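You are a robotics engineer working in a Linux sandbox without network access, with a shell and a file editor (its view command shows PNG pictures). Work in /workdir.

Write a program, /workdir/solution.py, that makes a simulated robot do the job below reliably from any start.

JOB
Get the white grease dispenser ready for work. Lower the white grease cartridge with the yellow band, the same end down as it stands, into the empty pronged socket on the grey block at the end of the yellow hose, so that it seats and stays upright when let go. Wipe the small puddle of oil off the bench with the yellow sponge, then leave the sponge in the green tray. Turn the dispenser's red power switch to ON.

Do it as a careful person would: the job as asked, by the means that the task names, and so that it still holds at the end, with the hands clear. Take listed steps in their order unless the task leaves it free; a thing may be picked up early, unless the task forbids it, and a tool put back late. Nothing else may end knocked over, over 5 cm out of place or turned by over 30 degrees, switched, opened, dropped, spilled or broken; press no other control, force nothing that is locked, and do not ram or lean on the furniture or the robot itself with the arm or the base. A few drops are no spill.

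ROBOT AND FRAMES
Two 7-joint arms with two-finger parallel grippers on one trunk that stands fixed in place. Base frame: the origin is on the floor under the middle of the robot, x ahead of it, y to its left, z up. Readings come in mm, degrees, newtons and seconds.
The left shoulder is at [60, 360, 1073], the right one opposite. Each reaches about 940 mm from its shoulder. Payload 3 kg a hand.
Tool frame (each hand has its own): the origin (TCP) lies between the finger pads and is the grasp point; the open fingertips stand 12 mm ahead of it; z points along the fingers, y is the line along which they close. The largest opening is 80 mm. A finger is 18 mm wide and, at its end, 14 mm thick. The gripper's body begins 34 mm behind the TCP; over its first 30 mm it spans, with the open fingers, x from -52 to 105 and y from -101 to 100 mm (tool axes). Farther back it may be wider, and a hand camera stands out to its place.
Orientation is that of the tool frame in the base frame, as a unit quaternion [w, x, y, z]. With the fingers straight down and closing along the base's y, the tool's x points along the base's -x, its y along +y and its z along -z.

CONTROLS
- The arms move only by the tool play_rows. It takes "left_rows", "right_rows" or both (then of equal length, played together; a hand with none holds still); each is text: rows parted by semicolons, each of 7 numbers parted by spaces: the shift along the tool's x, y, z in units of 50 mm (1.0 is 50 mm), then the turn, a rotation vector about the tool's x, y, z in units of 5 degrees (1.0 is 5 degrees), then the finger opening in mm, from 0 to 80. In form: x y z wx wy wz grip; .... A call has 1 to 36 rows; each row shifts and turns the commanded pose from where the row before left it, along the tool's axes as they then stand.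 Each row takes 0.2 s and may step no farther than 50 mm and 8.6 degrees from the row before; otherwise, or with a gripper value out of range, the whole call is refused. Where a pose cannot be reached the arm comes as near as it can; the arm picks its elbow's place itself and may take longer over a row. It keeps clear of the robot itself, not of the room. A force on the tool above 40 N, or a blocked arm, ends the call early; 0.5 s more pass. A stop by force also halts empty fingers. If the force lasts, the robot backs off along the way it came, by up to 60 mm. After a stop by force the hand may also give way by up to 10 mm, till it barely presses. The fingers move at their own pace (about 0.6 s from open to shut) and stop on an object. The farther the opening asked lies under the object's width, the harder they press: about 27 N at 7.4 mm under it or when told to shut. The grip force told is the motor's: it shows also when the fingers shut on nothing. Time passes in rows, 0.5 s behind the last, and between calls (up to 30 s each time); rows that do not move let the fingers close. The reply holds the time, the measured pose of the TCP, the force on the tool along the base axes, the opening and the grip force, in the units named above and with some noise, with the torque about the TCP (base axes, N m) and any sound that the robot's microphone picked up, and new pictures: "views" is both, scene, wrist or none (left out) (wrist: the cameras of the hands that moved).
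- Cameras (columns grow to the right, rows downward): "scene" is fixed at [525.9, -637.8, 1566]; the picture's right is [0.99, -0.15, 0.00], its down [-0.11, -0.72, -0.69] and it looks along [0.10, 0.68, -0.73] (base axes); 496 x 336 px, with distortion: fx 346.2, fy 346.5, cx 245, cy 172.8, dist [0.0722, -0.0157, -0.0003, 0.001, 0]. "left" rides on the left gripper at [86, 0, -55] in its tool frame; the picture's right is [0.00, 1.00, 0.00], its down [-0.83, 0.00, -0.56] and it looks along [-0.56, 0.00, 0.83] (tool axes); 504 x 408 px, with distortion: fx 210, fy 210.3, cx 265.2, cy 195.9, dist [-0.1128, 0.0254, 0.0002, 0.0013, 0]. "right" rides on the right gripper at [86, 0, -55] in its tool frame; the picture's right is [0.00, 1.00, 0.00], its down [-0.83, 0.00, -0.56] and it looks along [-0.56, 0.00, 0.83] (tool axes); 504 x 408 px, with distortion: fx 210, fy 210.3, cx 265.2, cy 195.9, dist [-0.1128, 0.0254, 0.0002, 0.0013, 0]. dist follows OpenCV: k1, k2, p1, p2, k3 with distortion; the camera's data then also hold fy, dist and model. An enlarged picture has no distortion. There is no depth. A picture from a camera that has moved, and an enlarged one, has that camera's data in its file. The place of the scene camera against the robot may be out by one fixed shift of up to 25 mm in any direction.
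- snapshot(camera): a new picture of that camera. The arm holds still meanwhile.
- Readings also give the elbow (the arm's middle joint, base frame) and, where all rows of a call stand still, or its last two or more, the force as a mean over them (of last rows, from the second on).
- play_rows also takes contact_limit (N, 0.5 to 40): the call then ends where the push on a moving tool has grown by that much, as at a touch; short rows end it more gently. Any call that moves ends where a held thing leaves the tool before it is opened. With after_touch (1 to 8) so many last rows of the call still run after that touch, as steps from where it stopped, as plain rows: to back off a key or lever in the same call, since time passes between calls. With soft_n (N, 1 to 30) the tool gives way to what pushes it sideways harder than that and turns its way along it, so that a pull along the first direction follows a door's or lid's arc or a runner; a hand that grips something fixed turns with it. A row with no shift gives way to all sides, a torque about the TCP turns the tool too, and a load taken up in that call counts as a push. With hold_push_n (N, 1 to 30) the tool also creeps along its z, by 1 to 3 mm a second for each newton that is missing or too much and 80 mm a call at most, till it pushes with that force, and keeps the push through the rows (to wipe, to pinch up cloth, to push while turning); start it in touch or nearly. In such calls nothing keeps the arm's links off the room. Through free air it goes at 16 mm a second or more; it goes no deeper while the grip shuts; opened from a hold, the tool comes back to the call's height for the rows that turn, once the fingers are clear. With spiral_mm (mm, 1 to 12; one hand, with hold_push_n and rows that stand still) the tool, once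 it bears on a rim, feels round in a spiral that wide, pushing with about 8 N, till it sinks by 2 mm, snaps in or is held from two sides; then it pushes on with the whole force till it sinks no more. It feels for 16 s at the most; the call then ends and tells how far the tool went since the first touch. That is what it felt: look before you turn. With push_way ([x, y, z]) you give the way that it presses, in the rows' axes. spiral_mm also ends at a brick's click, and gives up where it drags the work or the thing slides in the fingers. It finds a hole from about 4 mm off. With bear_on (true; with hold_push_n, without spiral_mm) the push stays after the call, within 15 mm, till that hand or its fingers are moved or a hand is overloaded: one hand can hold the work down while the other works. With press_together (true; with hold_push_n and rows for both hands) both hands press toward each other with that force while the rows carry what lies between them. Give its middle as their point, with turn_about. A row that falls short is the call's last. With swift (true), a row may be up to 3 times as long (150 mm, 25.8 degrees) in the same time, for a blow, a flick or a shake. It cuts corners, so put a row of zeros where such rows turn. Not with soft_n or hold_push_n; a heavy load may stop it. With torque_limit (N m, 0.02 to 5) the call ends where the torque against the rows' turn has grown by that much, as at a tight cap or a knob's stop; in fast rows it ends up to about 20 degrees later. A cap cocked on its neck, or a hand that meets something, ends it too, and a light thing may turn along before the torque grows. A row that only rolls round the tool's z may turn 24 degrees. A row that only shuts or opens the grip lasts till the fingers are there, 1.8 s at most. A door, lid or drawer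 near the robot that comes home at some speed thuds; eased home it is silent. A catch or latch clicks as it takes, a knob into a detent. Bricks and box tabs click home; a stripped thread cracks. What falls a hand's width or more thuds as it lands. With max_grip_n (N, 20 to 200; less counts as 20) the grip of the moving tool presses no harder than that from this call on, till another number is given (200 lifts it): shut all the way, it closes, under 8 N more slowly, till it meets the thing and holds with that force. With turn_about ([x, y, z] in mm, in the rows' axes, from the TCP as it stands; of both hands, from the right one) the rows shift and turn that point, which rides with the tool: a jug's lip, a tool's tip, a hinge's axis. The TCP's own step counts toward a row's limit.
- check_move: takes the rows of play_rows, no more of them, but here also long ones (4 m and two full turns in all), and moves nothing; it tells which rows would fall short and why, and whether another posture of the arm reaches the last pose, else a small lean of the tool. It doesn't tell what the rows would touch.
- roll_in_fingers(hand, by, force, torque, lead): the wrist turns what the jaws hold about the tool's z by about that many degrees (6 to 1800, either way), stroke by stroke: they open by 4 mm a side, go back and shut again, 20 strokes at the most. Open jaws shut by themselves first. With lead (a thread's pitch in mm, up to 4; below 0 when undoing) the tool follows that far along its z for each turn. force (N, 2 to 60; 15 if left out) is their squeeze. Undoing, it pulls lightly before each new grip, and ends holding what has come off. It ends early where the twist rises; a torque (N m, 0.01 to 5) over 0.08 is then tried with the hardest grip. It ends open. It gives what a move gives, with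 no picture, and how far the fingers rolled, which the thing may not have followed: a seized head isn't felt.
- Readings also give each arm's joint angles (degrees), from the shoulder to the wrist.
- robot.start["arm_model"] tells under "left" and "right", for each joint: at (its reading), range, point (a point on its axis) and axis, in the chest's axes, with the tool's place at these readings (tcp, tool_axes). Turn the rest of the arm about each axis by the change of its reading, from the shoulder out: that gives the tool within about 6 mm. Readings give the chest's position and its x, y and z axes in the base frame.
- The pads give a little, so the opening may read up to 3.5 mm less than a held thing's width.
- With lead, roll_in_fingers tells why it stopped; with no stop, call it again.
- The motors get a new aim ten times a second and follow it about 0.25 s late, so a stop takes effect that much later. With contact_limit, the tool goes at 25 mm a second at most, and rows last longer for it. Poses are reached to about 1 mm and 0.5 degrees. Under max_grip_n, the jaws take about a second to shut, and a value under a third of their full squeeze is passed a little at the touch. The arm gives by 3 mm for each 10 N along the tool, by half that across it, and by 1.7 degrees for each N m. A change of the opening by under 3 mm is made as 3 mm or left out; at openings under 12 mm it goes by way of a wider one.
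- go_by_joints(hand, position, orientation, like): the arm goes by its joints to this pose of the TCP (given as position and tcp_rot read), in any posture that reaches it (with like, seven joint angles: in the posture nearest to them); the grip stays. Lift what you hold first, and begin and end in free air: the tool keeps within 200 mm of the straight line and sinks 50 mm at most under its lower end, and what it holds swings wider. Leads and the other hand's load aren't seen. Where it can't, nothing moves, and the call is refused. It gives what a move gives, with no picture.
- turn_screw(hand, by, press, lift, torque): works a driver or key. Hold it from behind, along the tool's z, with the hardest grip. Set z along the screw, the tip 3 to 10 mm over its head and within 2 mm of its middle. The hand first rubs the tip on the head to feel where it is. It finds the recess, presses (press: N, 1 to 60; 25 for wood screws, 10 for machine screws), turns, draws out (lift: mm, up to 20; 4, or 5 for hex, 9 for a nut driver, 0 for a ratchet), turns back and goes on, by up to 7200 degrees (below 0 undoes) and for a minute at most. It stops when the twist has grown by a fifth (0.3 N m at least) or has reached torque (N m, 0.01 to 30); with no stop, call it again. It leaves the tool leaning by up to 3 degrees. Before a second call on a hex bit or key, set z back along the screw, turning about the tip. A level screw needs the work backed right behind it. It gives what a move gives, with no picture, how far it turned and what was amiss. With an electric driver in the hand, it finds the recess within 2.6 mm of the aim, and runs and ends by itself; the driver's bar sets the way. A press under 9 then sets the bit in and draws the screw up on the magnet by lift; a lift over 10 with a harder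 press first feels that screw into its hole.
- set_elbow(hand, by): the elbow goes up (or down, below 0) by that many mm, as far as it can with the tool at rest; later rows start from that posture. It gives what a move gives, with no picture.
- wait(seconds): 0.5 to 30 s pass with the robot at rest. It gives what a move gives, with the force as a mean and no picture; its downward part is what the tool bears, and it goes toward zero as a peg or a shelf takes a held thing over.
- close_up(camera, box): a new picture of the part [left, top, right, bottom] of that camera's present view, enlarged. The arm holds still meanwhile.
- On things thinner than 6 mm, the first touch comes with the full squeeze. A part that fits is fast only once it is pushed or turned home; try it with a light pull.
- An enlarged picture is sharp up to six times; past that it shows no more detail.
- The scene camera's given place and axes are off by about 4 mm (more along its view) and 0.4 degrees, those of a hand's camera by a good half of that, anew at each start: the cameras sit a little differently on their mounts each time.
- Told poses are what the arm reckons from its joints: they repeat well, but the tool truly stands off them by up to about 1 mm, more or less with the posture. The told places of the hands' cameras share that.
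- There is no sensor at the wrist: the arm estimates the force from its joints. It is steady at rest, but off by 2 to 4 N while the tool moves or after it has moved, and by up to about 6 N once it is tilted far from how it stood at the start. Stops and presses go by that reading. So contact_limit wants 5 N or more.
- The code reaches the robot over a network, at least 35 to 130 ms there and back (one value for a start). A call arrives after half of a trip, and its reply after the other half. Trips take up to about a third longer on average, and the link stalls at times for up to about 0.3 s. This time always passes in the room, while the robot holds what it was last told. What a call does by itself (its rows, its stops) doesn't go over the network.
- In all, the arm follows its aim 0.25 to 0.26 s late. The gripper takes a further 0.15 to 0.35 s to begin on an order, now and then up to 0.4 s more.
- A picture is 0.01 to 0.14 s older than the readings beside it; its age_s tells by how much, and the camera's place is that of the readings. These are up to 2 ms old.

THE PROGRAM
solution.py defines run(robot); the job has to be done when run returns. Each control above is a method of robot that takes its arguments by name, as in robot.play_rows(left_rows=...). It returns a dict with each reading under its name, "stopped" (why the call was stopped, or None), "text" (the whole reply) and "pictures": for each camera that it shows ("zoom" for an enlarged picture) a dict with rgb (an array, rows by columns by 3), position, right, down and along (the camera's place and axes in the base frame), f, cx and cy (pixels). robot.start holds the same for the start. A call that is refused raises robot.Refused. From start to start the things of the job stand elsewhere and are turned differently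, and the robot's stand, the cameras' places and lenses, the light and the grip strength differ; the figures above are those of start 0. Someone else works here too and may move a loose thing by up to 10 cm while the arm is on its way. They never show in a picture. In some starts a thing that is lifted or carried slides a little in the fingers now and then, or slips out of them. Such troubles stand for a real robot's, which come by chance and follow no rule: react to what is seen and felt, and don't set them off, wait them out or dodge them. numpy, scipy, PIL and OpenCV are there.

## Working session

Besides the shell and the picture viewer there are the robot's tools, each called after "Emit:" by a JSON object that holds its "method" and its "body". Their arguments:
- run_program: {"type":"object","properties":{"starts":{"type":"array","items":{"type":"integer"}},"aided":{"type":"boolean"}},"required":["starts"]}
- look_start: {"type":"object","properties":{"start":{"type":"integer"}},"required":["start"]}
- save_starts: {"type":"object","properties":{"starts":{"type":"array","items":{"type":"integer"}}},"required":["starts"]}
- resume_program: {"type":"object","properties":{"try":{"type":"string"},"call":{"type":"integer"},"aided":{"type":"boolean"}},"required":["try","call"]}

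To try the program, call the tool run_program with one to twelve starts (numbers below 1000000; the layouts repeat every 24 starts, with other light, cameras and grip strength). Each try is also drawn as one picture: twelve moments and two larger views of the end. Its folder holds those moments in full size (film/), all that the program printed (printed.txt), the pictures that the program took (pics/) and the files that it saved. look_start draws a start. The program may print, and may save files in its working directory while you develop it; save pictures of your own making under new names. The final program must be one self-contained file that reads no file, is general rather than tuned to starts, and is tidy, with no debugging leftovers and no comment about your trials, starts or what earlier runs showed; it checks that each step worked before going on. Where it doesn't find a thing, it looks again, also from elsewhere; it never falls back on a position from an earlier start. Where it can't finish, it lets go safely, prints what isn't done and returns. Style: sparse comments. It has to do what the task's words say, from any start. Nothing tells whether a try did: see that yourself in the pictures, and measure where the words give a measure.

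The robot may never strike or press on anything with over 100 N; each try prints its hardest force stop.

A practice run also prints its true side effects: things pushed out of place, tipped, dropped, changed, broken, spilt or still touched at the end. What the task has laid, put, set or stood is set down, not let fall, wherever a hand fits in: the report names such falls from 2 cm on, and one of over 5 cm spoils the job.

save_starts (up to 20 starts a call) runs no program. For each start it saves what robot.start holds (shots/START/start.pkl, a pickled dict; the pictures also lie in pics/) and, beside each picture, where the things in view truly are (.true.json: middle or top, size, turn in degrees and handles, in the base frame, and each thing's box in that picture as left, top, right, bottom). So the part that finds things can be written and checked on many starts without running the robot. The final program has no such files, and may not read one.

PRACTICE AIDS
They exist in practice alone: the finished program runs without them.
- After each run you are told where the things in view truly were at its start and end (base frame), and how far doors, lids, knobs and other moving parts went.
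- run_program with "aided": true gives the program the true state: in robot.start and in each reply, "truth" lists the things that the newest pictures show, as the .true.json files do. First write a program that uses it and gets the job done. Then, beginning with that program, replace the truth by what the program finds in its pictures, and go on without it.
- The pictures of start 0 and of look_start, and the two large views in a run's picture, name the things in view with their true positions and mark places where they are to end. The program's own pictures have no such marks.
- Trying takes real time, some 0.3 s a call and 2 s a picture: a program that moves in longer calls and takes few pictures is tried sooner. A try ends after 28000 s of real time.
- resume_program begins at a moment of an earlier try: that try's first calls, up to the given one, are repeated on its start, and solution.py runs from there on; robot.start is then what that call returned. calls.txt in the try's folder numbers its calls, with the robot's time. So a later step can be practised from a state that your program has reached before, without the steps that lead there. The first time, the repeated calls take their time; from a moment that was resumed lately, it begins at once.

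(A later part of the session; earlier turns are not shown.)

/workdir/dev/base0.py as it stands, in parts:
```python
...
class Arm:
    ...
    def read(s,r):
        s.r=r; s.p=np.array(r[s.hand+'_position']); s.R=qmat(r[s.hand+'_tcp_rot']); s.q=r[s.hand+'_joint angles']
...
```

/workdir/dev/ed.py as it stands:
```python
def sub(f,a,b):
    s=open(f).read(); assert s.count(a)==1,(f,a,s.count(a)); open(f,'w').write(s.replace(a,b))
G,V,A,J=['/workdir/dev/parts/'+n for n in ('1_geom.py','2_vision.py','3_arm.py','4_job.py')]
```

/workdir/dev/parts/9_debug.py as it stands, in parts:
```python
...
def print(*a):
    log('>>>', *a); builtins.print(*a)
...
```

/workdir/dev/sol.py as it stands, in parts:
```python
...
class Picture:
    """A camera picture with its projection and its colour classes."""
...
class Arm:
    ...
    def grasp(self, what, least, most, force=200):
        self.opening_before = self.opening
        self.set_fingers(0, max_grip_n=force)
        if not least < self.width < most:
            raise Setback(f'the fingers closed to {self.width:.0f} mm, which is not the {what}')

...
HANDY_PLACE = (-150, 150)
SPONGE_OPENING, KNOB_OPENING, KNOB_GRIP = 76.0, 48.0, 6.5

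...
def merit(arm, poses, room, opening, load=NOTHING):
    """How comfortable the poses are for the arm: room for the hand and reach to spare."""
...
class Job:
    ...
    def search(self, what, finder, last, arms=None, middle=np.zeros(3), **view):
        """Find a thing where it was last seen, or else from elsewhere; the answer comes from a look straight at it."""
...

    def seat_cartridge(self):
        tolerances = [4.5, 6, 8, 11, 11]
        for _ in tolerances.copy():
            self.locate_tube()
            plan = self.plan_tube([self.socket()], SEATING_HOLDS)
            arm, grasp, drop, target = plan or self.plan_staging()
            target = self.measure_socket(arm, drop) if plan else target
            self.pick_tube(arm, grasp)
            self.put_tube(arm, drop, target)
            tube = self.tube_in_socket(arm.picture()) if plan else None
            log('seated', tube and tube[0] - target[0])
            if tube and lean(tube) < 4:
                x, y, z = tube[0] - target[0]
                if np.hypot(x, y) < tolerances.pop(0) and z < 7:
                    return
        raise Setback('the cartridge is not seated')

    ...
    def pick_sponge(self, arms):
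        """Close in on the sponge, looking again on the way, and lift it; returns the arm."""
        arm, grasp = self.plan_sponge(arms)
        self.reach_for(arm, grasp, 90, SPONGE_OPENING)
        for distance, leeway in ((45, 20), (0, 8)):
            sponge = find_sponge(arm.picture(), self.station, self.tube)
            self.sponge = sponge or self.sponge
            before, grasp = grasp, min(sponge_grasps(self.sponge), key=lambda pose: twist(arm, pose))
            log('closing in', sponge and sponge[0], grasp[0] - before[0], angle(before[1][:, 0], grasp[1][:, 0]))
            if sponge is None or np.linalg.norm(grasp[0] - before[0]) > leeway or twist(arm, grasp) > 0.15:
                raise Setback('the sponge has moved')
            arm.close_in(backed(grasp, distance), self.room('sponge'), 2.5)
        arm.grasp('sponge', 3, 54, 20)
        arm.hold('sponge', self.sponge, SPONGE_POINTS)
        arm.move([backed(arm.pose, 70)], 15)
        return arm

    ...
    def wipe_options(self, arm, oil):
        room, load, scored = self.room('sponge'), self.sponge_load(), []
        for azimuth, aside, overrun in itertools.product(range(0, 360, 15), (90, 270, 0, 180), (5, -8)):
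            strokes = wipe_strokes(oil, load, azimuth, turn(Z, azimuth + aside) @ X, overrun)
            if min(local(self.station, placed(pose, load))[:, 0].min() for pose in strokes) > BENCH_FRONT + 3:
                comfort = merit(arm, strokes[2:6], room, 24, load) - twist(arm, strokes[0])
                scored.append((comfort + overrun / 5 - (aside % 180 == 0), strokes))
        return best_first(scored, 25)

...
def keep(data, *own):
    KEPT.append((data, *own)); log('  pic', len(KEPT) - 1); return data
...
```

```bash
cd /workdir; cat dev/parts/2_vision.py
```

```text
TUBE_POINTS = rings(TUBE_RADIUS, np.linspace(0, TUBE_LENGTH, 9), 12)
SPONGE_POINTS = lattice(-SPONGE / 2, SPONGE / 2, 15)
TRAY_OUTLINE = np.vstack([corners((-98, -73.5, 20), (98, 73.5, 48)), corners((-97, -67, 0), (97, 67, 0))])


class Picture:
    """A camera picture with its projection and its colour classes."""

    def __init__(self, data, tool=None, opening=80.0, load=()):
        self.eye = np.array(data['position'], float)
        self.axes = np.array([data['right'], data['down'], data['along']], float)
        self.focal = np.array([data['f'], data.get('fy', data['f'])], float)
        self.centre = np.array([data['cx'], data['cy']], float)
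        self.dist = np.array(data.get('dist', np.zeros(5)), float)
        self.rgb = cv2.GaussianBlur(np.asarray(data['rgb'], np.float32), (0, 0), 0.7)
        self.height, self.width = self.rgb.shape[:2]
        self.on_hand = tool is not None
        self.clear = self.past_hand(tool, opening) if self.on_hand else np.ones(self.rgb.shape[:2], bool)
        if len(load):
            self.clear &= ~self.cover(placed(tool, load), 4)
        r, g, b = (self.rgb[..., i] + 2 for i in range(3))
        self.greenness, self.warmth = g - r, r - b
        self.red_ratio, self.blue_ratio = red, blue = r / g, b / g
        lit = self.clear & (self.rgb.max(2) > 30)
        self.green = lit & (red < 0.78) & (blue < 1.0)
        self.tray = lit & (red < 0.45) & (blue < 0.72)
        self.yellow = lit & (red > 0.9) & (red < 1.42) & (blue < 0.52)
        self.orange = lit & (red > 1.42) & (red < 3.0) & (blue < 0.66)
        self.red = lit & (red > 1.8) & ((blue > 0.66) | (red > 3.0))
        self.white = lit & (red > 0.8) & (red < 1.2) & (blue > 0.75)

    def past_hand(self, tool, opening):
        """Which pixels are not covered by the camera's own gripper."""
        columns, rows = np.meshgrid(np.arange(1.5, self.width, 4), np.arange(1.5, self.height, 4))
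        far = self.eye + 500 * self.rays(np.c_[columns.ravel(), rows.ravel()])
        parts = finger_bounds(opening) + [((-21, -140, -103), (21, 140, -34))]
        gripper = Boxes([(tool, np.subtract(low, 3), np.add(high, 3)) for low, high in parts])
        covered = gripper.hide(self.eye, far).reshape(rows.shape).astype(np.uint8)
        return cv2.resize(covered, (self.width, self.height), interpolation=cv2.INTER_NEAREST) == 0

    def ideal(self, points):
        """Image-plane coordinates of points, without the lens distortion."""
        p = (np.asarray(points, float) - self.eye) @ self.axes.T
        return p[..., :2] / np.maximum(p[..., 2:], 1.0)

    def project(self, points):
        x, y = np.moveaxis(np.clip(self.ideal(points), -2.5, 2.5), -1, 0)
        k1, k2, p1, p2, k3 = self.dist
        r2 = x * x + y * y
        scale = np.maximum(1 + r2 * (k1 + r2 * (k2 + r2 * k3)), 0.7)
        bent = np.stack([x * scale + 2 * p1 * x * y + p2 * (r2 + 2 * x * x),
                         y * scale + 2 * p2 * x * y + p1 * (r2 + 2 * y * y)], -1)
        return bent * self.focal + self.centre

    def undistort(self, pixels):
        bent = (np.asarray(pixels, float).reshape(-1, 1, 2) - self.centre) / self.focal
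        stop = (cv2.TERM_CRITERIA_COUNT, 12, 0)
        return cv2.undistortPointsIter(bent, np.eye(3), self.dist, None, None, stop).reshape(-1, 2)

    def rays(self, pixels):
        ideal = self.undistort(pixels)
        rays = np.c_[ideal, np.ones(len(ideal))] @ self.axes
        return rays / np.linalg.norm(rays, axis=1, keepdims=True)

    def at_height(self, pixels, z):
        rays = self.rays(pixels)
        return self.eye + rays * ((z - self.eye[2]) / np.minimum(rays[:, 2:], -1e-3))

    def pick(self, mask, pixels, margin=0):
        """The mask at the pixels; False outside the picture."""
        column, row = np.moveaxis(np.round(pixels).astype(int), -1, 0)
        inside = (column >= margin) & (column < self.width - margin) & (row >= margin) & (row < self.height - margin)
        return inside & mask[np.clip(row, 0, self.height - 1), np.clip(column, 0, self.width - 1)]

    def sample(self, image, pixels):
        return cv2.remap(image, pixels.astype(np.float32), None, cv2.INTER_LINEAR, borderMode=cv2.BORDER_REPLICATE)

    def sees(self, points, occluders=None):
        visible = self.pick(self.clear, self.project(points), 3)
        return visible if occluders is None else visible & ~occluders.hide(self.eye, points)

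    def cover(self, points, grow=0):
        """The pixels covered by the convex hull of the points."""
        mask = np.zeros((self.height, self.width), np.uint8)
        cv2.fillConvexPoly(mask, cv2.convexHull(np.round(self.project(points)).astype(np.int32)), 1)
        return grown(mask, grow)

    def scale(self, point):
        """Pixels per mm at a point."""
        return self.focal[0] / max((point - self.eye) @ self.axes[2], 20.0)


def disc(radius):
    return cv2.getStructuringElement(cv2.MORPH_ELLIPSE, (2 * int(radius) + 1,) * 2)


def grown(mask, radius):
    return cv2.dilate(mask.astype(np.uint8), disc(radius)) > 0


def opened(mask, radius):
    return cv2.morphologyEx(mask.astype(np.uint8), cv2.MORPH_OPEN, disc(radius)) > 0


def blobs(mask, least, most=8):
    """The largest patches of a mask, as (mask, middle)."""
    count, labels, stats, middles = cv2.connectedComponentsWithStats(mask.astype(np.uint8))
    order = sorted(range(1, count), key=lambda i: -stats[i, cv2.CC_STAT_AREA])
    return [(labels == i, middles[i]) for i in order[:most] if stats[i, cv2.CC_STAT_AREA] >= least]


def outline(mask):
    found = cv2.findContours(mask.astype(np.uint8), cv2.RETR_EXTERNAL, cv2.CHAIN_APPROX_NONE)[0]
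    return np.vstack(found).reshape(-1, 2).astype(float)


def fit_outlines(pic, guess, parts, occluders=None, prior=None):
    """Fit convex parts to their masks by matching how far each reaches in many directions.

    A part is a mask and a function from the parameters to the part's visible points.
    Returns the parameters and the typical misfit in pixels.
    """
    directions, measured = rings(1, [0], 32)[:, :2].T, []
    for mask, shape in parts:
        if mask.any():
            pixels = outline(mask)
            reach = pic.undistort(pixels) @ directions
            uncut = pic.pick(~grown(~pic.clear, 2), pixels[reach.argmax(0)], 2)
            measured.append((shape, reach.max(0), uncut))
    values, misfit = np.array(guess, float), np.inf
    for softness in (4.0, 1.0):
        trusted = []
        for shape, _, uncut in measured:
            points = shape(values)
            trusted.append(uncut & pic.sees(points[(pic.ideal(points) @ directions).argmax(0)], occluders))
        if sum(use.sum() for use in trusted) < 8:
            return values, np.inf

        def misses(v):
            return np.concatenate([((pic.ideal(shape(v)) @ directions).max(0) - reach)[use] * pic.focal[0]
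                                   for (shape, reach, _), use in zip(measured, trusted)])

        values = least_squares(lambda v: np.r_[misses(v), prior(v) if prior else []], values, loss='cauchy',
                               f_scale=softness, x_scale='jac', max_nfev=30).x
        misfit = np.median(np.abs(misses(values)))
    return values, misfit


def share(hits, among):
    return (hits & among).sum() / max(among.sum(), 1)


def overlap(pic, mask, points):
    """How well the hull of a mask matches that of the points, where the picture is clear."""
    hull = cv2.fillConvexPoly(np.zeros(mask.shape, np.uint8), cv2.convexHull(outline(mask).astype(np.int32)), 1) > 0
    covered = pic.cover(points)
    return share(hull & covered, (hull | covered) & pic.clear)


def in_work_area(station, point):
    x, y, _ = local(station, point)
    return BENCH_FRONT - 20 < x < 370 and -620 < y < 900


def station_score(pictures, stations):
    """How well each station pose explains where the pictures show green mat, from -1 to 1."""
    mat = np.vstack([lattice((-300, -520, BENCH), (-120, 700, BENCH), 45), lattice((-90, 80, BENCH), (300, 270, BENCH), 40)])
    other = np.vstack([lattice((-360, -520, BENCH), (-330, 700, BENCH), 40), lattice((-85, -230, 845), (60, -60, 845), 30),
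                       lattice((-80, -450, 880), (-80, -280, 1040), 30), lattice((-80, 335, 840), (-80, 475, 1040), 35)])
    points, sign = np.vstack([mat, other]), np.r_[np.ones(len(mat)), -np.ones(len(other))]
    world = np.array([placed(s, points) for s in stations])
    agree, seen = np.zeros(len(stations)), np.zeros(len(stations))
    for pic in pictures:
        pixels = pic.project(world)
        visible = pic.pick(pic.clear, pixels)
        agree += (visible * sign * (2 * pic.pick(pic.green, pixels) - 1)).sum(1)
        seen += visible.sum(1)
    return agree / np.maximum(seen, 0.4 * len(points) * len(pictures))


def station_edges(eye, names, spacing):
    """Points on the equipment's outline seen from the eye, with a step along it and one towards the mat."""
    line = np.linspace((BENCH_FRONT, -500, BENCH), (BENCH_FRONT, 800, BENCH), 60)
    found = [(line, line + Y, line + X)] if 'bench' in names else []
    for low, high in (np.array(STATION[name], float) for name in names if name in STATION):
        for along, side_a, side_b in itertools.product(range(3), (0, 1), (0, 1)):
            a, b = (along + 1) % 3, (along + 2) % 3
            start = low.copy()
            start[a], start[b] = (low, high)[side_a][a], (low, high)[side_b][b]
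            outward = np.zeros(3)
            outward[a], outward[b] = 2 * side_a - 1, 2 * side_b - 1
            facing = (eye - start) * outward > 0
            if facing[a] != facing[b]:
                step = np.eye(3)[along]
                points = start + np.arange(4, high[along] - low[along] - 3, spacing)[:, None] * step
                found.append((points, points + step, points + outward))
    return [np.vstack(column) for column in zip(*found)]


def trace_edges(pic, pose, edges, image, window, occluders, inner, outer):
    """Where the image really rises across the model's edges: their points, normals and found pixels.

    An edge point comes with a step along its edge and one towards the side where the image is higher.
    """
    use = pic.sees(placed(pose, edges[0]), occluders)
    points = edges[0][use]
    if not use.any():
        return points, np.zeros((0, 2)), np.zeros((0, 2))
    pixels, ahead, higher = (pic.project(placed(pose, column[use])) for column in edges)
    normals = (ahead - pixels) @ np.array([[0, 1], [-1, 0]])
    normals *= np.sign(((higher - pixels) * normals).sum(1, keepdims=True) + 1e-9)
    normals /= np.linalg.norm(normals, axis=1, keepdims=True) + 1e-9
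    steps = np.arange(-window - 3, window + 3.1, 0.5)
    track = pixels[:, None] + steps[:, None] * normals[:, None]
    profile = pic.sample(image, track)
    rise = np.zeros_like(profile)
    rise[:, 2:-2] = np.maximum(profile[:, 4:] - profile[:, :-4], 0)
    strength = rise[:, 6:-6] * (pic.pick(outer, track)[:, :-12] & pic.pick(inner, track)[:, 12:])
    around = strength.argmax(1)[:, None] + 6 + np.arange(-3, 4)
    weight = np.take_along_axis(rise, around, 1) ** 2 + 1e-9
    offset = (weight * steps[around]).sum(1) / weight.sum(1)
    good = strength.max(1) > 4
    return points[good], normals[good], (pixels + offset[:, None] * normals)[good]


def fit_edges(pictures, guess, pose_of, trace, windows, stiffness=0.05):
    """Pull a model onto the edges that trace finds, in ever narrower windows; also returns how many points fit."""
    values, fitting = np.array(guess, float), 0
    for window in windows:
        found = [(pic, *trace(pic, pose_of(values), window)) for pic in pictures]

        def misses(v):
            return np.concatenate([((pic.project(placed(pose_of(v), points)) - targets) * normals).sum(1)
                                   for pic, points, normals, targets in found])

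        if len(misses(values)) < 15:
            return values, 0
        start = values
        values = least_squares(lambda v: np.r_[misses(v), (v - start) * stiffness], start, loss='soft_l1', f_scale=window / 5).x
        fitting = (np.abs(misses(values)) < windows[-1] / 2).sum()
    return values, fitting


def fit_station(pictures, guess, names, spacing, windows, loose=Boxes([])):
    """Refine the station's x, y, yaw and, if given, height on its outline against the mat, past the loose things."""
    def trace(pic, pose, window):
        edges = station_edges(local(pose, pic.eye), names, spacing)
        mat, other = pic.green & ~pic.tray, pic.clear & ~pic.green & ~pic.yellow
        return trace_edges(pic, pose, edges, pic.greenness, window, station_boxes(pose) + loose, mat, other)

    return fit_edges(pictures, guess, lambda v: flat_pose(*v), trace, windows)


def flat_values(pose):
    return [*pose[0][:2], heading(pose[1][:, 0])]


def find_socket(pic, station, tube):
    """The station's pose from a close view of the socket, its height as this camera sees it; or None."""
    cartridge = tube_boxes(tube, 6)
    values = fit_station([pic], flat_values(station), ('block', 'plate'), 2.5, (24, 12, 6), cartridge)[0]
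    values, fitting = fit_station([pic], [*values, 0], ('block', 'plate'), 2.5, (6, 4, 3), cartridge)
    log('socket fit', fitting, flat_pose(*values)[0] - station[0])
    found = flat_pose(*values)
    return found if fitting > 60 and np.linalg.norm(found[0] - station[0]) < 15 else None


def find_station(pictures):
    """Try each red spot as either power knob, at every bearing, and refine the best pose."""
    guesses = []
    for pic in pictures:
        for _, middle in blobs(pic.red, 12):
            spot = pic.at_height(middle, KNOB_FACE[2])[0]
            for knob, yaw in itertools.product((KNOB_FACE, POT_KNOB_FACE), range(-90, 91, 3)):
                rotation = turn(Z, yaw)
                guess = ((spot - rotation @ (knob + 8 * X)) * [1, 1, 0], rotation)
                if -1300 < local(guess, np.zeros(3))[0] < BENCH_FRONT - 150:
                    guesses.append(guess)
    if not guesses:
        return None
    station = guesses[station_score(pictures, guesses).argmax()]
    near = [pic for pic in pictures if pic.on_hand]
    names = ('bench', 'block', 'plate', 'dispenser', 'pot box')
    values, fitting = fit_station(near, flat_values(station), names, 10, (14, 8, 4, 3))
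    station = flat_pose(*values)
    return station if fitting > 60 and station_score(near, [station])[0] > 0.55 else None


def tube_side(eye, tube, span, radius=TUBE_RADIUS):
    """The rims of a stretch of a cylinder, as far as they face the eye."""
    x, y, _ = local(tube, eye)
    half = np.arccos(min(radius / max(np.hypot(x, y), 1e-6), 1.0))
    a = np.arctan2(y, x) + np.linspace(-half, half, 19)
    return placed(tube, np.vstack([np.c_[radius * np.cos(a), radius * np.sin(a), np.full(19, h)] for h in span]))


def tube_cap(eye, tube):
    side = tube_side(eye, tube, CAP, TUBE_RADIUS + 0.5)
    if local(tube, eye)[2] < TUBE_LENGTH:
        return side
    return np.vstack([side, placed(tube, rings(TUBE_RADIUS + 0.5, [TUBE_LENGTH]))])


def tube_score(pic, tube, occluders):
    """How well the picture shows cap, band and white body where this pose puts them, from 0 to 1."""
    stretches = [(pic.orange, (117, 123)), (pic.yellow, np.linspace(36, 86, 6)), (pic.white, (8, 22, 97, 109))]
    shares = []
    for mask, heights in stretches:
        points = rings(TUBE_RADIUS, heights, 24)
        normals = points * [1, 1, 0] / TUBE_RADIUS
        if mask is pic.orange:
            top = np.vstack([rings(r, [TUBE_LENGTH], 12) for r in (6, 13)])
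            points, normals = np.vstack([points, top]), np.vstack([normals, np.tile(Z, (len(top), 1))])
        sight = local(tube, pic.eye) - points
        facing = (sight * normals).sum(1) > 0.25 * np.linalg.norm(sight, axis=1)
        visible = facing & pic.sees(placed(tube, points), occluders)
        if visible.sum() >= 6:
            shares.append(share(pic.pick(mask, pic.project(placed(tube, points))), visible))
    return np.mean(shares) if len(shares) >= 2 else 0.0


def tube_edges(eye):
    """The borders of band and cap seen from the eye, each with a step along it and one into the colour."""
    half = np.arccos(min(TUBE_RADIUS / max(np.hypot(*eye[:2]), 1e-6), 1.0))
    arc, sides = np.linspace(-0.8, 0.8, 15) * half, np.repeat([-half, half], 10)
    heights = np.tile(np.linspace(BAND[0] + 6, BAND[1] - 6, 10), 2)

    def at(bearing, height):
        bearing = bearing + np.arctan2(eye[1], eye[0])
        return np.c_[TUBE_RADIUS * np.cos(bearing), TUBE_RADIUS * np.sin(bearing), np.broadcast_to(height, bearing.shape)]

    found = [(at(arc, h), at(arc + 0.05, h), at(arc, h + into)) for h, into in ((BAND[0], 1), (BAND[1], -1), (CAP[0], 1))]
    found.append((at(sides, heights), at(sides, heights + 1), at(sides / 2, heights)))
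    return [np.vstack(column) for column in zip(*found)]


def fit_tube(pic, guess, pose_of, occluders):
    """Fit the cartridge's band and cap; pose_of turns the parameters into its pose (origin at the foot)."""
    values = guess = np.array(guess, float)
    for slack in (14, 5):
        tube = pose_of(values)
        room = 2 + slack * pic.scale(placed(tube, 80 * Z))
        near_band = pic.cover(placed(tube, rings(TUBE_RADIUS, BAND, 12)), room) & pic.yellow
        deep = max(np.percentile(np.r_[pic.blue_ratio[near_band], 0], 25) + 0.025, 0.25)
        band = grown(opened(near_band & (pic.blue_ratio < deep), 1), 3) & near_band
        band = opened(cv2.morphologyEx(band.astype(np.uint8), cv2.MORPH_CLOSE, disc(room / 5)), room / 5)
        cap = opened(pic.cover(placed(tube, rings(TUBE_RADIUS, CAP, 12)), room) & pic.orange, 1)
        parts = [(band, lambda v: tube_side(pic.eye, pose_of(v), BAND))]
        parts += [(mask, lambda v: tube_cap(pic.eye, pose_of(v))) for mask, _ in blobs(cap, 12, 1)]
        values, misfit = fit_outlines(pic, values, parts, occluders, lambda v: 0.03 * (v - guess))
    if np.isinf(misfit):
        return pose_of(guess), 0.0

    def trace(_, tube, window):
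        coloured = pic.yellow | pic.orange
        return trace_edges(pic, tube, tube_edges(local(tube, pic.eye)), pic.warmth, window, occluders, coloured, ~coloured)

    fits = [fit_edges([pic], start, pose_of, trace, (6, 4, 2), 0.1) for start in (values, guess)]
    tube = pose_of(max(fits, key=lambda fit: fit[1])[0])
    return tube, tube_score(pic, tube, occluders)


def standing_tube(v, ground=BENCH):
    return np.array([v[0], v[1], ground]), np.eye(3)


def lying_tube(v, ground=BENCH):
    rotation = turn(Z, v[2]) @ turn(Y, 90)
    return np.array([v[0], v[1], ground + TUBE_RADIUS]) - 60 * rotation[:, 2], rotation


def fit_free_tube(pic, near, occluders):
    """Fit the cartridge's place and lean, starting from a pose near by."""
    def pose_of(v):
        rotation = near[1] @ spin(np.radians([v[3], v[4], 0]))
        return placed(near, 80 * Z) + v[:3] - 80 * rotation[:, 2], rotation
    return fit_tube(pic, np.zeros(5), pose_of, occluders)


def fit_held_tube(pic, tool, in_hand):
    """Fit the cartridge between the pads, where it shifts and pivots about the closing line, unless it hangs askew."""
    def pose_of(v):
        return composed(tool, composed((v[:3], turn(Y, v[3])), in_hand))
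    fits = [fit_tube(pic, [*(slide * in_hand[1][:, 2]), 0], pose_of, None) for slide in (0, -14)]
    tube, score = max(fits, key=lambda fit: round(fit[1], 1))
    return (tube, score) if abs(local(tool, tube[0])[1]) < 4.5 else fit_free_tube(pic, tube, None)


def ground_under(station, point):
    """The height of the bench, the plate or the block at a place."""
    x, y, _ = local(station, point)
    tops = [high[2] for low, high in (STATION['plate'], STATION['block']) if low[0] < x < high[0] and low[1] < y < high[1]]
    return max(tops, default=BENCH)


def find_tube(pic, station):
    """The cartridge standing, lying or leaning somewhere on the bench, or None."""
    occluders, found = station_boxes(station), []
    bands = [middle for deep in (0.28, 0.4) for _, middle in blobs(opened(pic.yellow & (pic.blue_ratio < deep), 1), 15, 5)]
    caps = blobs(opened(pic.orange, 1), 12) + blobs(grown(pic.orange & ~grown(opened(pic.orange, 2), 5), 1), 12)
    for (_, cap), ground in itertools.product(caps, (BENCH, PLATE)):
        guesses = [(pic.at_height(cap, ground + 121)[0, :2], standing_tube)] if pic.eye[2] > ground + 150 else []
        for band in bands:
            guesses.append((pic.at_height(band, ground + 66)[0, :2], standing_tube))
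            top, middle = pic.at_height([cap, band], ground + 26)
            if 35 < np.linalg.norm(top - middle) < 90:
                guesses.append((np.r_[middle[:2], heading(top - middle)], lying_tube))
        for guess, model in guesses:
            middle, top = placed(model(guess, ground), [62 * Z, 120 * Z])
            possible = in_work_area(station, middle) and (ground == BENCH or ground_under(station, middle) > BENCH)
            if possible and np.linalg.norm(pic.project(top) - cap) < 4 + 30 * pic.scale(top):
                tube, score = fit_tube(pic, guess, functools.partial(model, ground=ground), occluders)
                sunk = pic.on_hand and occluders.gap(placed(tube, [30 * Z, 95 * Z])) < 12
                found.append((tube, score - 0.25 * sunk))
    tube, score = max(found, key=lambda fit: fit[1], default=(None, 0))
    if 0.3 < score < 0.85 and pic.on_hand:
        leaning, better = fit_free_tube(pic, tube, occluders)
        if better > max(score + 0.15, 0.8) and abs(placed(leaning, TUBE_POINTS)[:, 2].min() - PLATE) < 32:
            return leaning
    return tube if score > 0.62 else None


def fit_flat_box(pic, mask, shape, top, occluders):
    """Fit place and yaw of a box-like thing to its mask; returns its pose on the floor plane and the overlap."""
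    (x, y), (a, b), yaw = cv2.minAreaRect(pic.at_height(outline(mask), top)[:, :2].astype(np.float32))
    yaw += 0 if a > b else 90
    parts = [(mask, lambda v: placed(flat_pose(*v), shape))]
    fits = [fit_outlines(pic, [x, y, yaw + extra], parts, occluders) for extra in (0, 90)]
    values, misfit = min(fits, key=lambda fit: fit[1])
    pose = flat_pose(*values)
    if misfit > 1.5 + 3 * pic.scale(placed(pose, top * Z)) or pic.sees(placed(pose, shape)).mean() < 0.6:
        return pose, 0.0
    return pose, overlap(pic, mask, placed(pose, shape))


def tray_blobs(pic, station):
    mask = pic.tray & ~pic.cover(placed(station, corners(*STATION['button'])), 1)
    mask = opened(cv2.morphologyEx(mask.astype(np.uint8), cv2.MORPH_CLOSE, disc(2)), 2)
    return [blob for blob, middle in blobs(mask, 400, 3) if in_work_area(station, pic.at_height(middle, BENCH + 25)[0])]


def find_tray(pic, station):
    """The tray's pose (origin under its middle), or None."""
    occluders = station_boxes(station)
    found = [fit_flat_box(pic, blob, TRAY_OUTLINE + BENCH * Z, BENCH + 40, occluders) for blob in tray_blobs(pic, station)]
    tray, match = max(found, key=lambda fit: fit[1], default=(None, 0))
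    return shifted(tray, BENCH * Z) if match > 0.7 else None


def tray_stands(pic, station, tray):
    """Whether a close, partial view agrees with the tray's pose: its rim is there, and nothing of it beyond."""
    x, y, z = TRAY * [0.5, 0.5, 1]
    shares = []
    for by in (-5, 16):
        rim = lattice((-x - by, -y - by, z - 3), (x + by, y + by, z + 7), 10)
        rim = placed(tray, rim[(rim[:, 2] < z) & (np.abs(rim[:, :2]) > [x + by - 1, y + by - 1]).any(1)])
        shares.append(share(pic.pick(grown(pic.tray, 3), pic.project(rim)), pic.sees(rim, station_boxes(station))))
    return shares[0] > 0.8 and shares[1] < 0.3


def find_sponge(pic, station, tube=None):
    """The sponge's pose (origin in its middle), lying flat or on a side, or None."""
    mask, occluders, found = pic.yellow & (pic.blue_ratio < 0.48), station_boxes(station), []
    if tube is not None:
        mask &= ~pic.cover(placed(tube, TUBE_POINTS), 2)
        occluders += tube_boxes(tube)
    for blob, middle in blobs(opened(mask, 2), 80, 4):
        spot = pic.at_height(middle, BENCH + 35)[0]
        if not in_work_area(station, spot):
            continue
        for lie, doubt in ((np.eye(3), 0.0), (turn(X, 90), 0.05), (turn(Y, 90), 0.05)):
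            size = np.abs(lie) @ SPONGE
            for ground in {BENCH, ground_under(station, spot)}:
                shape = corners(*upright_bounds(size - 1.5)) + ground * Z
                pose, match = fit_flat_box(pic, blob, shape, ground + size[2], occluders)
                sunk = ground < ground_under(station, pose[0])
                found.append(((pose[0] + (ground + size[2] / 2) * Z, pose[1] @ lie), match - doubt - 0.1 * sunk))
    sponge, match = max(found, key=lambda fit: fit[1], default=(None, 0))
    return sponge if match > 0.66 else None


def find_oil(pic, station, occluders, middle, reach, depth, least):
    """The olive patches within reach of the middle, largest first, and the mat that was in view; all as points.

    A patch is short of blue by depth against the mat, over at least this many square mm.
    """
    x, y = np.meshgrid(*[np.arange(-reach, reach, 1.5)] * 2)
    points = np.stack([middle[0] + x, middle[1] + y, np.full_like(x, BENCH)], -1)
    pixels, sight = pic.project(points), points - pic.eye
    foreign = pic.tray & (pic.red_ratio < 0.38) | pic.yellow | pic.orange | (pic.red_ratio > 0.8) & (pic.blue_ratio < 0.68)
    mat = pic.pick(pic.green & (pic.red_ratio > 0.44), pixels) & ~grown(pic.pick(opened(foreign, 1), pixels), 6)
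    mat &= -sight[..., 2] > 0.4 * np.linalg.norm(sight, axis=-1)
    mat &= ~grown(~pic.sees(points.reshape(-1, 3), occluders).reshape(x.shape), 3)
    mat &= local(station, points)[..., 0] > BENCH_FRONT + 6
    if mat.sum() < 500:
        return [], points[mat]
    colour = cv2.GaussianBlur(pic.sample(pic.rgb, pixels) * mat[..., None], (0, 0), 1.0) + 1e-3
    blue = np.log(colour[..., 2] / colour[..., 1])
    tint = (np.median(blue[mat]) - blue) * mat
    return [points[blob] for blob, _ in blobs(tint > depth, least / 1.5 ** 2)], points[mat]


def find_knob(pic, station):
    """The middle of the dispenser knob's face and its pointer's angle, clockwise from straight up; or None."""
    def knob_at(v):
        return placed(station, KNOB_FACE + [0, v[0], v[1]]), station[1] @ turn(Y, 90)

    body = rings(KNOB_RADIUS, (0, KNOB_LENGTH))
    scale = pic.scale(knob_at((0, 0))[0])
    near = pic.cover(placed(knob_at((0, 0)), body), 12 * scale)
    red = opened(near & pic.clear & (pic.red_ratio > 1.7), 1)
    if red.sum() < 0.5 * np.pi * (KNOB_RADIUS * scale) ** 2:
        return None
    values, misfit = fit_outlines(pic, [0, 0], [(red, lambda v: placed(knob_at(v), body))])
    if misfit > 1 + 1.5 * scale:
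        return None
    face = knob_at(values)[0]
    right, up = np.meshgrid(*[np.linspace(-11, 11, 67)] * 2)
    points = face + np.stack([np.full_like(up, -0.5), -right, up], -1) @ station[1].T
    paleness = pic.sample(1 / pic.red_ratio, pic.project(points))
    pointer = blobs((paleness > np.median(paleness) + 0.3) & (np.hypot(right, up) < 11), 60, 1)
    if not pointer:
        return None
    strip = np.c_[up[pointer[0][0]], right[pointer[0][0]]]
    way = np.linalg.eigh(np.cov(strip.T))[1][:, 1]
    return knob_at((values[0], 0))[0], heading(way * np.sign(way @ strip.mean(0)))
```

```bash
cd /workdir; for d in 010_start13 010_start21 011_start19 015_start112 022_start165 022_start168 022_start170; do echo == $d; f=runs/$d/log.txt; [ -f $f ] || f=runs/$d/printed.txt; grep -n -A12 "slipped" $f | grep "slipped\|  at \|found cartridge" | cut -c1-200; done; echo; for s in 120 121 122 123 124 125 126 127; do :; done; cat dev/parts/xf.py; cat dev/mvd.py | head -30
```

```text
== 010_start13
21:>>> seat_cartridge: the cartridge slipped out of the fingers
25-found cartridge [782.37 177.08 820.  ] [-54.91 164.93 820.  ] 0.0 [0. 0. 1.]
== 010_start21
23:>>> seat_cartridge: the cartridge slipped out of the fingers
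29-found cartridge [940.91 369.6  820.  ] [ 51.32 257.57 820.  ] 0.0 [0. 0. 1.]
== 011_start19
24:>>> seat_cartridge: the cartridge slipped out of the fingers
25-   at attempt:1574 > seat_cartridge:1268 > pick_tube:1229 > move:889 > play:874 > check_hold:882
30-found cartridge [718.56 285.65 820.  ] [-169.42  270.89  820.  ] 0.0 [0. 0. 1.]
49:>>> seat_cartridge: the cartridge slipped out of the fingers
50-   at attempt:1574 > seat_cartridge:1269 > put_tube:1244 > travel:896 > move:889 > play:874 > check_hold:882
55-found cartridge [726.02 255.37 838.25] [-161.56  240.47  838.25] 146.13 [-0.83  0.56  0.  ]
== 015_start112
44:>>> seat_cartridge: the cartridge slipped out of the fingers
45-   at attempt:1576 > seat_cartridge:1272 > put_tube:1247 > travel:897 > move:890 > play:875 > check_hold:883
50-found cartridge [920.83 255.3  820.  ] [-19.86 140.98 820.  ] 0.0 [0. 0. 1.]
== 022_start165
26:>>> seat_cartridge: the cartridge slipped out of the fingers
27-   at attempt:1629 > seat_cartridge:1325 > pick_tube:1267 > move:903 > play:891 > check_hold:899
33-found cartridge [941.93 378.44 820.  ] [ 53.46 265.47 820.  ] 0.0 [0. 0. 1.]
== 022_start168
25:>>> seat_cartridge: the cartridge slipped out of the fingers
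26-   at attempt:1629 > seat_cartridge:1325 > pick_tube:1267 > move:903 > play:891 > check_hold:899
32-found cartridge [809.54 215.97 820.  ] [-80.24 101.9  820.  ] 0.0 [0. 0. 1.]
== 022_start170
26:>>> seat_cartridge: the cartridge slipped out of the fingers
27-   at attempt:1629 > seat_cartridge:1325 > pick_tube:1267 > move:903 > play:891 > check_hold:899
32-found cartridge [826.41 310.05 820.  ] [-111.9   245.27  820.  ] 0.0 [0. 0. 1.]


_send = Arm.send
TEST = {}
def send(self, rows, **options):
    if not TEST:
        rng = np.random.default_rng(int(self.robot.start['pictures']['scene']['rgb'].astype(int).sum()))
        TEST.update(cartridge=1, sponge=int(rng.integers(2, 7)), at=rng.uniform(0.3, 1.0), at2=rng.uniform(0.4, 1.0))
    rows = [list(r) for r in rows]
    travel = sum(np.linalg.norm(r[:3]) for r in rows) * 50
    what = self.holding
    if what and not options and travel > 55 and self.width > 5 and (what == 'sponge' or self.pose[0][2] > 990):
        TEST[what] -= 1
        if TEST[what] == 0:
            k = max(int(len(rows) * TEST['at' if what == 'cartridge' else 'at2']) - 3, 0)
            rows = rows[:k] + [r[:6] + [46 if what == 'cartridge' else 66] for r in rows[k:k + 3]]
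            _send(self, rows)
            print('TEST DROP', what, local(JOB[0].station, self.pose[0]).round())
            return _send(self, [[0] * 7])
    return _send(self, rows, **options)
Arm.send = send
JOB = []
def work(self):
    JOB.append(self)
    self.survey()
    print([self.attempt(step, 5) for step in (self.seat_cartridge, self.wipe_oil, self.stow_sponge, self.withdraw)])
Job.work = work
import glob,re,numpy as np,sys
from lib import truth
for d in sorted(glob.glob('/workdir/runs/0*_start*')):
    run,s=int(d.split('/')[-1][:3]),int(d.split('start')[1])
    if run<int(sys.argv[1]): continue
    try: L=open(d+'/log.txt').read().split('\n')
    except: continue
    t=truth(s%24); out=[]
    for what,name in (('cartridge','grease cartridge'),('sponge','sponge'),('tray','parts tray')):
        f=[np.array(re.search(r'\[([^]]*)\]',l).group(1).split(),float) for l in L if l.startswith('found '+what)]
        if f: out.append(f'{what[0]} {np.linalg.norm(f[0][:2]-t[name]["centre"][:2]):.0f}' + (f'..{np.linalg.norm(f[-1][:2]-t[name]["centre"][:2]):.0f}' if what=='tray' else ''))
    print(run,s,*out,end=' | ')
```

View /workdir/runs/022_start169/film.png

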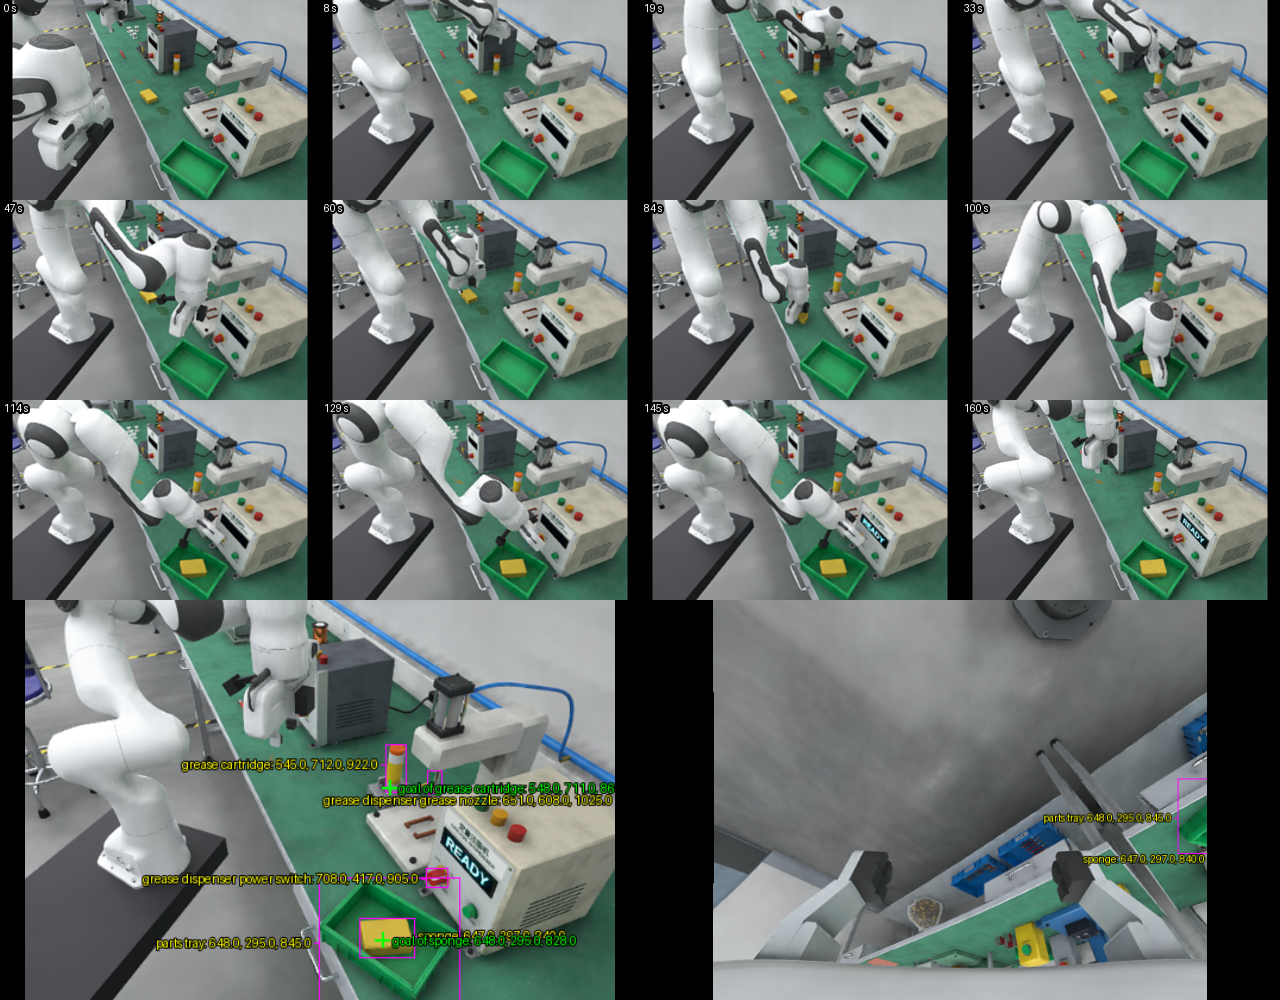

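```bash
cd /workdir/dev; cp -r parts parts_v4; cp sol.py good_debug_2.py
python3 - <<'E'
from ed import *
sub(J, """    def seat_cartridge(self):
        tolerances = [4.5, 6, 8, 11, 11]
        for _ in tolerances.copy():
""", """    def seat_cartridge(self):
        \"\"\"Put the cartridge into the socket, and again, less fussily each time, if it stands off centre.\"\"\"
        tolerances = [4.5, 6, 8, 11, 11]
        for _ in range(5):
""")
sub(J, "merit(arm, strokes[2:6], room, 24, load)", "merit(arm, strokes[2:6], room, SPONGE_HELD, load)")
sub(J, "SPONGE_OPENING, KNOB_OPENING, KNOB_GRIP = 76.0, 48.0, 6.5", "SPONGE_OPENING, SPONGE_HELD, SPONGE_SQUEEZE = 76.0, 25.0, 20\nKNOB_OPENING, KNOB_GRIP = 48.0, 6.5")
sub(J, "arm.grasp('sponge', 3, 54, 20)", "arm.grasp('sponge', 3, 54, SPONGE_SQUEEZE)")
E
cat > fin.py <<'E'
import re, ast
parts = [open(f'/workdir/dev/parts/{n}.py').read() for n in ('1_geom', '2_vision', '3_arm', '4_job')]
src = '\n\n\n'.join(p.strip('\n') for p in parts) + '\n'
src = ''.join(l for l in src.splitlines(True) if not re.match(r'\s*log\(', l))
src = re.sub(r'Picture\(keep\((.*), \*own\), \*own\)', r'Picture(\1, *own)', src)
src = re.sub(r'Picture\(keep\((.*)\)\)', r'Picture(\1)', src)
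assert 'keep(' not in src and not re.search(r'(?<![.\w])log\(', src)
ast.parse(src)
open('/workdir/dev/final.py', 'w').write(src)
E
python3 fin.py; python3 -m pyflakes final.py 2>&1 | head; awk 'length>125{print FILENAME":"FNR": "length}' final.py; wc final.py; grep -n "Picture(" final.py; grep -n "#" final.py
```

```text
python3.13: No module named pyflakes
final.py:436: 128
final.py:778: 126
final.py:1046: 132
final.py:1225: 127
final.py:1549: 136
final.py:1584: 130
 1630  9287 79489 final.py
946:        pic = Picture(self.robot.snapshot(camera=self.side)['pictures'][self.side], *own)
953:        return Picture(self.robot.close_up(camera=self.side, box=box)['pictures']['zoom'], *own)
1103:        return Picture(self.robot.snapshot(camera='scene')['pictures']['scene'])
20:# Station frame: origin on the floor under the socket, x into the bench, y to the left.
52:# Tool frame: palm, rear box, camera, camera stalk and flange.
956:# Ways to hold the cartridge: pitch and roll against its axis, and depth under its top.
1100:    # Looking
1169:    # The cartridge
1323:    # The sponge
1404:    # The oil
1481:    # The tray
1529:    # The switch
1572:    # The whole job
```

```bash
cd /workdir/dev; awk 'length>120{print FNR": "length": "$0}' final.py; python3 - <<'E'
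import ast,collections
src=open('/workdir/dev/final.py').read(); t=ast.parse(src)
loads=collections.Counter()
for n in ast.walk(t):
    if isinstance(n,ast.Name) and isinstance(n.ctx,ast.Load): loads[n.id]+=1
    if isinstance(n,ast.Attribute) and isinstance(n.ctx,ast.Load): loads[n.attr]+=1
for n in ast.walk(t):
    if isinstance(n,(ast.FunctionDef,ast.ClassDef)) and not loads[n.name]: print('unused def',n.name)
    if isinstance(n,ast.Attribute) and isinstance(n.ctx,ast.Store) and not loads[n.attr]: print('unused attr',n.attr)
    if isinstance(n,ast.alias) and not loads[n.asname or n.name]: print('unused import',n.name)
    if isinstance(n,ast.FunctionDef):
        L={x.id for x in ast.walk(n) if isinstance(x,ast.Name) and isinstance(x.ctx,ast.Load)}
        for x in ast.walk(n):
            if isinstance(x,ast.Name) and isinstance(x.ctx,ast.Store) and x.id not in L and x.id!='_': print('unused local',n.name,x.id)
        for a in n.args.args:
            if a.arg not in L and a.arg not in('self','_'): print('unused arg',n.name,a.arg)
for n in t.body:
    if isinstance(n,ast.Assign):
        for x in ast.walk(n):
            if isinstance(x,ast.Name) and isinstance(x.ctx,ast.Store) and not loads[x.id]: print('unused const',x.id)
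E
```

```text
364: 125:     mat = np.vstack([lattice((-300, -520, BENCH), (-120, 700, BENCH), 45), lattice((-90, 80, BENCH), (300, 270, BENCH), 40)])
365: 123:     other = np.vstack([lattice((-360, -520, BENCH), (-330, 700, BENCH), 40), lattice((-85, -230, 845), (60, -60, 845), 30),
366: 121:                        lattice((-80, -450, 880), (-80, -280, 1040), 30), lattice((-80, 335, 840), (-80, 475, 1040), 35)])
436: 128:         values = least_squares(lambda v: np.r_[misses(v), (v - start) * stiffness], start, loss='soft_l1', f_scale=window / 5).x
526: 122:         return np.c_[TUBE_RADIUS * np.cos(bearing), TUBE_RADIUS * np.sin(bearing), np.broadcast_to(height, bearing.shape)]
528: 122:     found = [(at(arc, h), at(arc + 0.05, h), at(arc, h + into)) for h, into in ((BAND[0], 1), (BAND[1], -1), (CAP[0], 1))]
552: 123:         return trace_edges(pic, tube, tube_edges(local(tube, pic.eye)), pic.warmth, window, occluders, coloured, ~coloured)
588: 123:     tops = [high[2] for low, high in (STATION['plate'], STATION['block']) if low[0] < x < high[0] and low[1] < y < high[1]]
595: 123:     bands = [middle for deep in (0.28, 0.4) for _, middle in blobs(opened(pic.yellow & (pic.blue_ratio < deep), 1), 15, 5)]
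641: 123:     found = [fit_flat_box(pic, blob, TRAY_OUTLINE + BENCH * Z, BENCH + 40, occluders) for blob in tray_blobs(pic, station)]
686: 123:     foreign = pic.tray & (pic.red_ratio < 0.38) | pic.yellow | pic.orange | (pic.red_ratio > 0.8) & (pic.blue_ratio < 0.68)
778: 126:         self.tool = (placed(chest, model['tcp']), Rotation.from_matrix(chest[1] @ np.array(model['tool_axes']).T).as_matrix())
813: 125:                 tight = (room < np.radians(4)) & (np.abs(joints - self.limits.mean(1)) > np.abs(start - self.limits.mean(1)))
818: 123:                 balls += [wrist + side * 65 * hinges[5] + back * (elbow - wrist) for side in (-1, 1) for back in (0, 0.25)]
1046: 132:     return [resting(load, way * end + lane * offset + BENCH * Z, azimuth) for end, offset in zip([near, far, far, near] * 2, lanes)]
1162: 125:             found = [(pic.on_hand - np.linalg.norm(pic.ideal(pose[0])) / 2, pose) for pic, pose in found if pose is not None]
1175: 122:         """The seat as this hand's camera sees it from the side that it will come from, so that its own offset cancels."""
1216: 125:                 drops = tube_holds(arm, target, room, hold, None if lies(target) else self.station[1][:, 0]) if takes else []
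1225: 127:                         arm.glide(posture._replace(opening=tube_opening(target), load=NOTHING), [drop, backed(drop, 70)], room)
1279: 124:                 arm.glide(posture._replace(opening=tube_opening(target), load=NOTHING), [pose, backed(pose, 70)], room, 1.0)
1488: 123:                 comfort = sum(merit(arm, [pose], things, SPONGE_OPENING) for things in (room, station_boxes(self.station)))
1514: 122:             arm = self.sponge_to([arm for arm in self.nearest_first(self.tray[0]) if best_first(self.tray_poses(arm), 1)])
1544: 124:         room = self.room('knob', 'tray') + Boxes([(self.station, (BENCH_FRONT, -520, BENCH), (-80, -120, BENCH + TRAY[2]))])
1549: 136:                 poses = [(face + KNOB_GRIP * axis, turn(axis, middle + part * stroke) @ aim(bearing, pitch)) for part in (-0.5, 0, 0.5)]
1553: 121:                     posture = arm.route(arm.posture._replace(opening=KNOB_OPENING), backed(poses[0], 45), self.room())[1]
1584: 130:                 self.put_tube(arm, arm.pose, lying_tube([*spot[:2], heading(tube[1][:, 2])]) if lies(tube) else (spot, np.eye(3)))
unused def run
unused def __init__
unused def __add__
unused def __init__
unused def __init__
unused def __init__
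```

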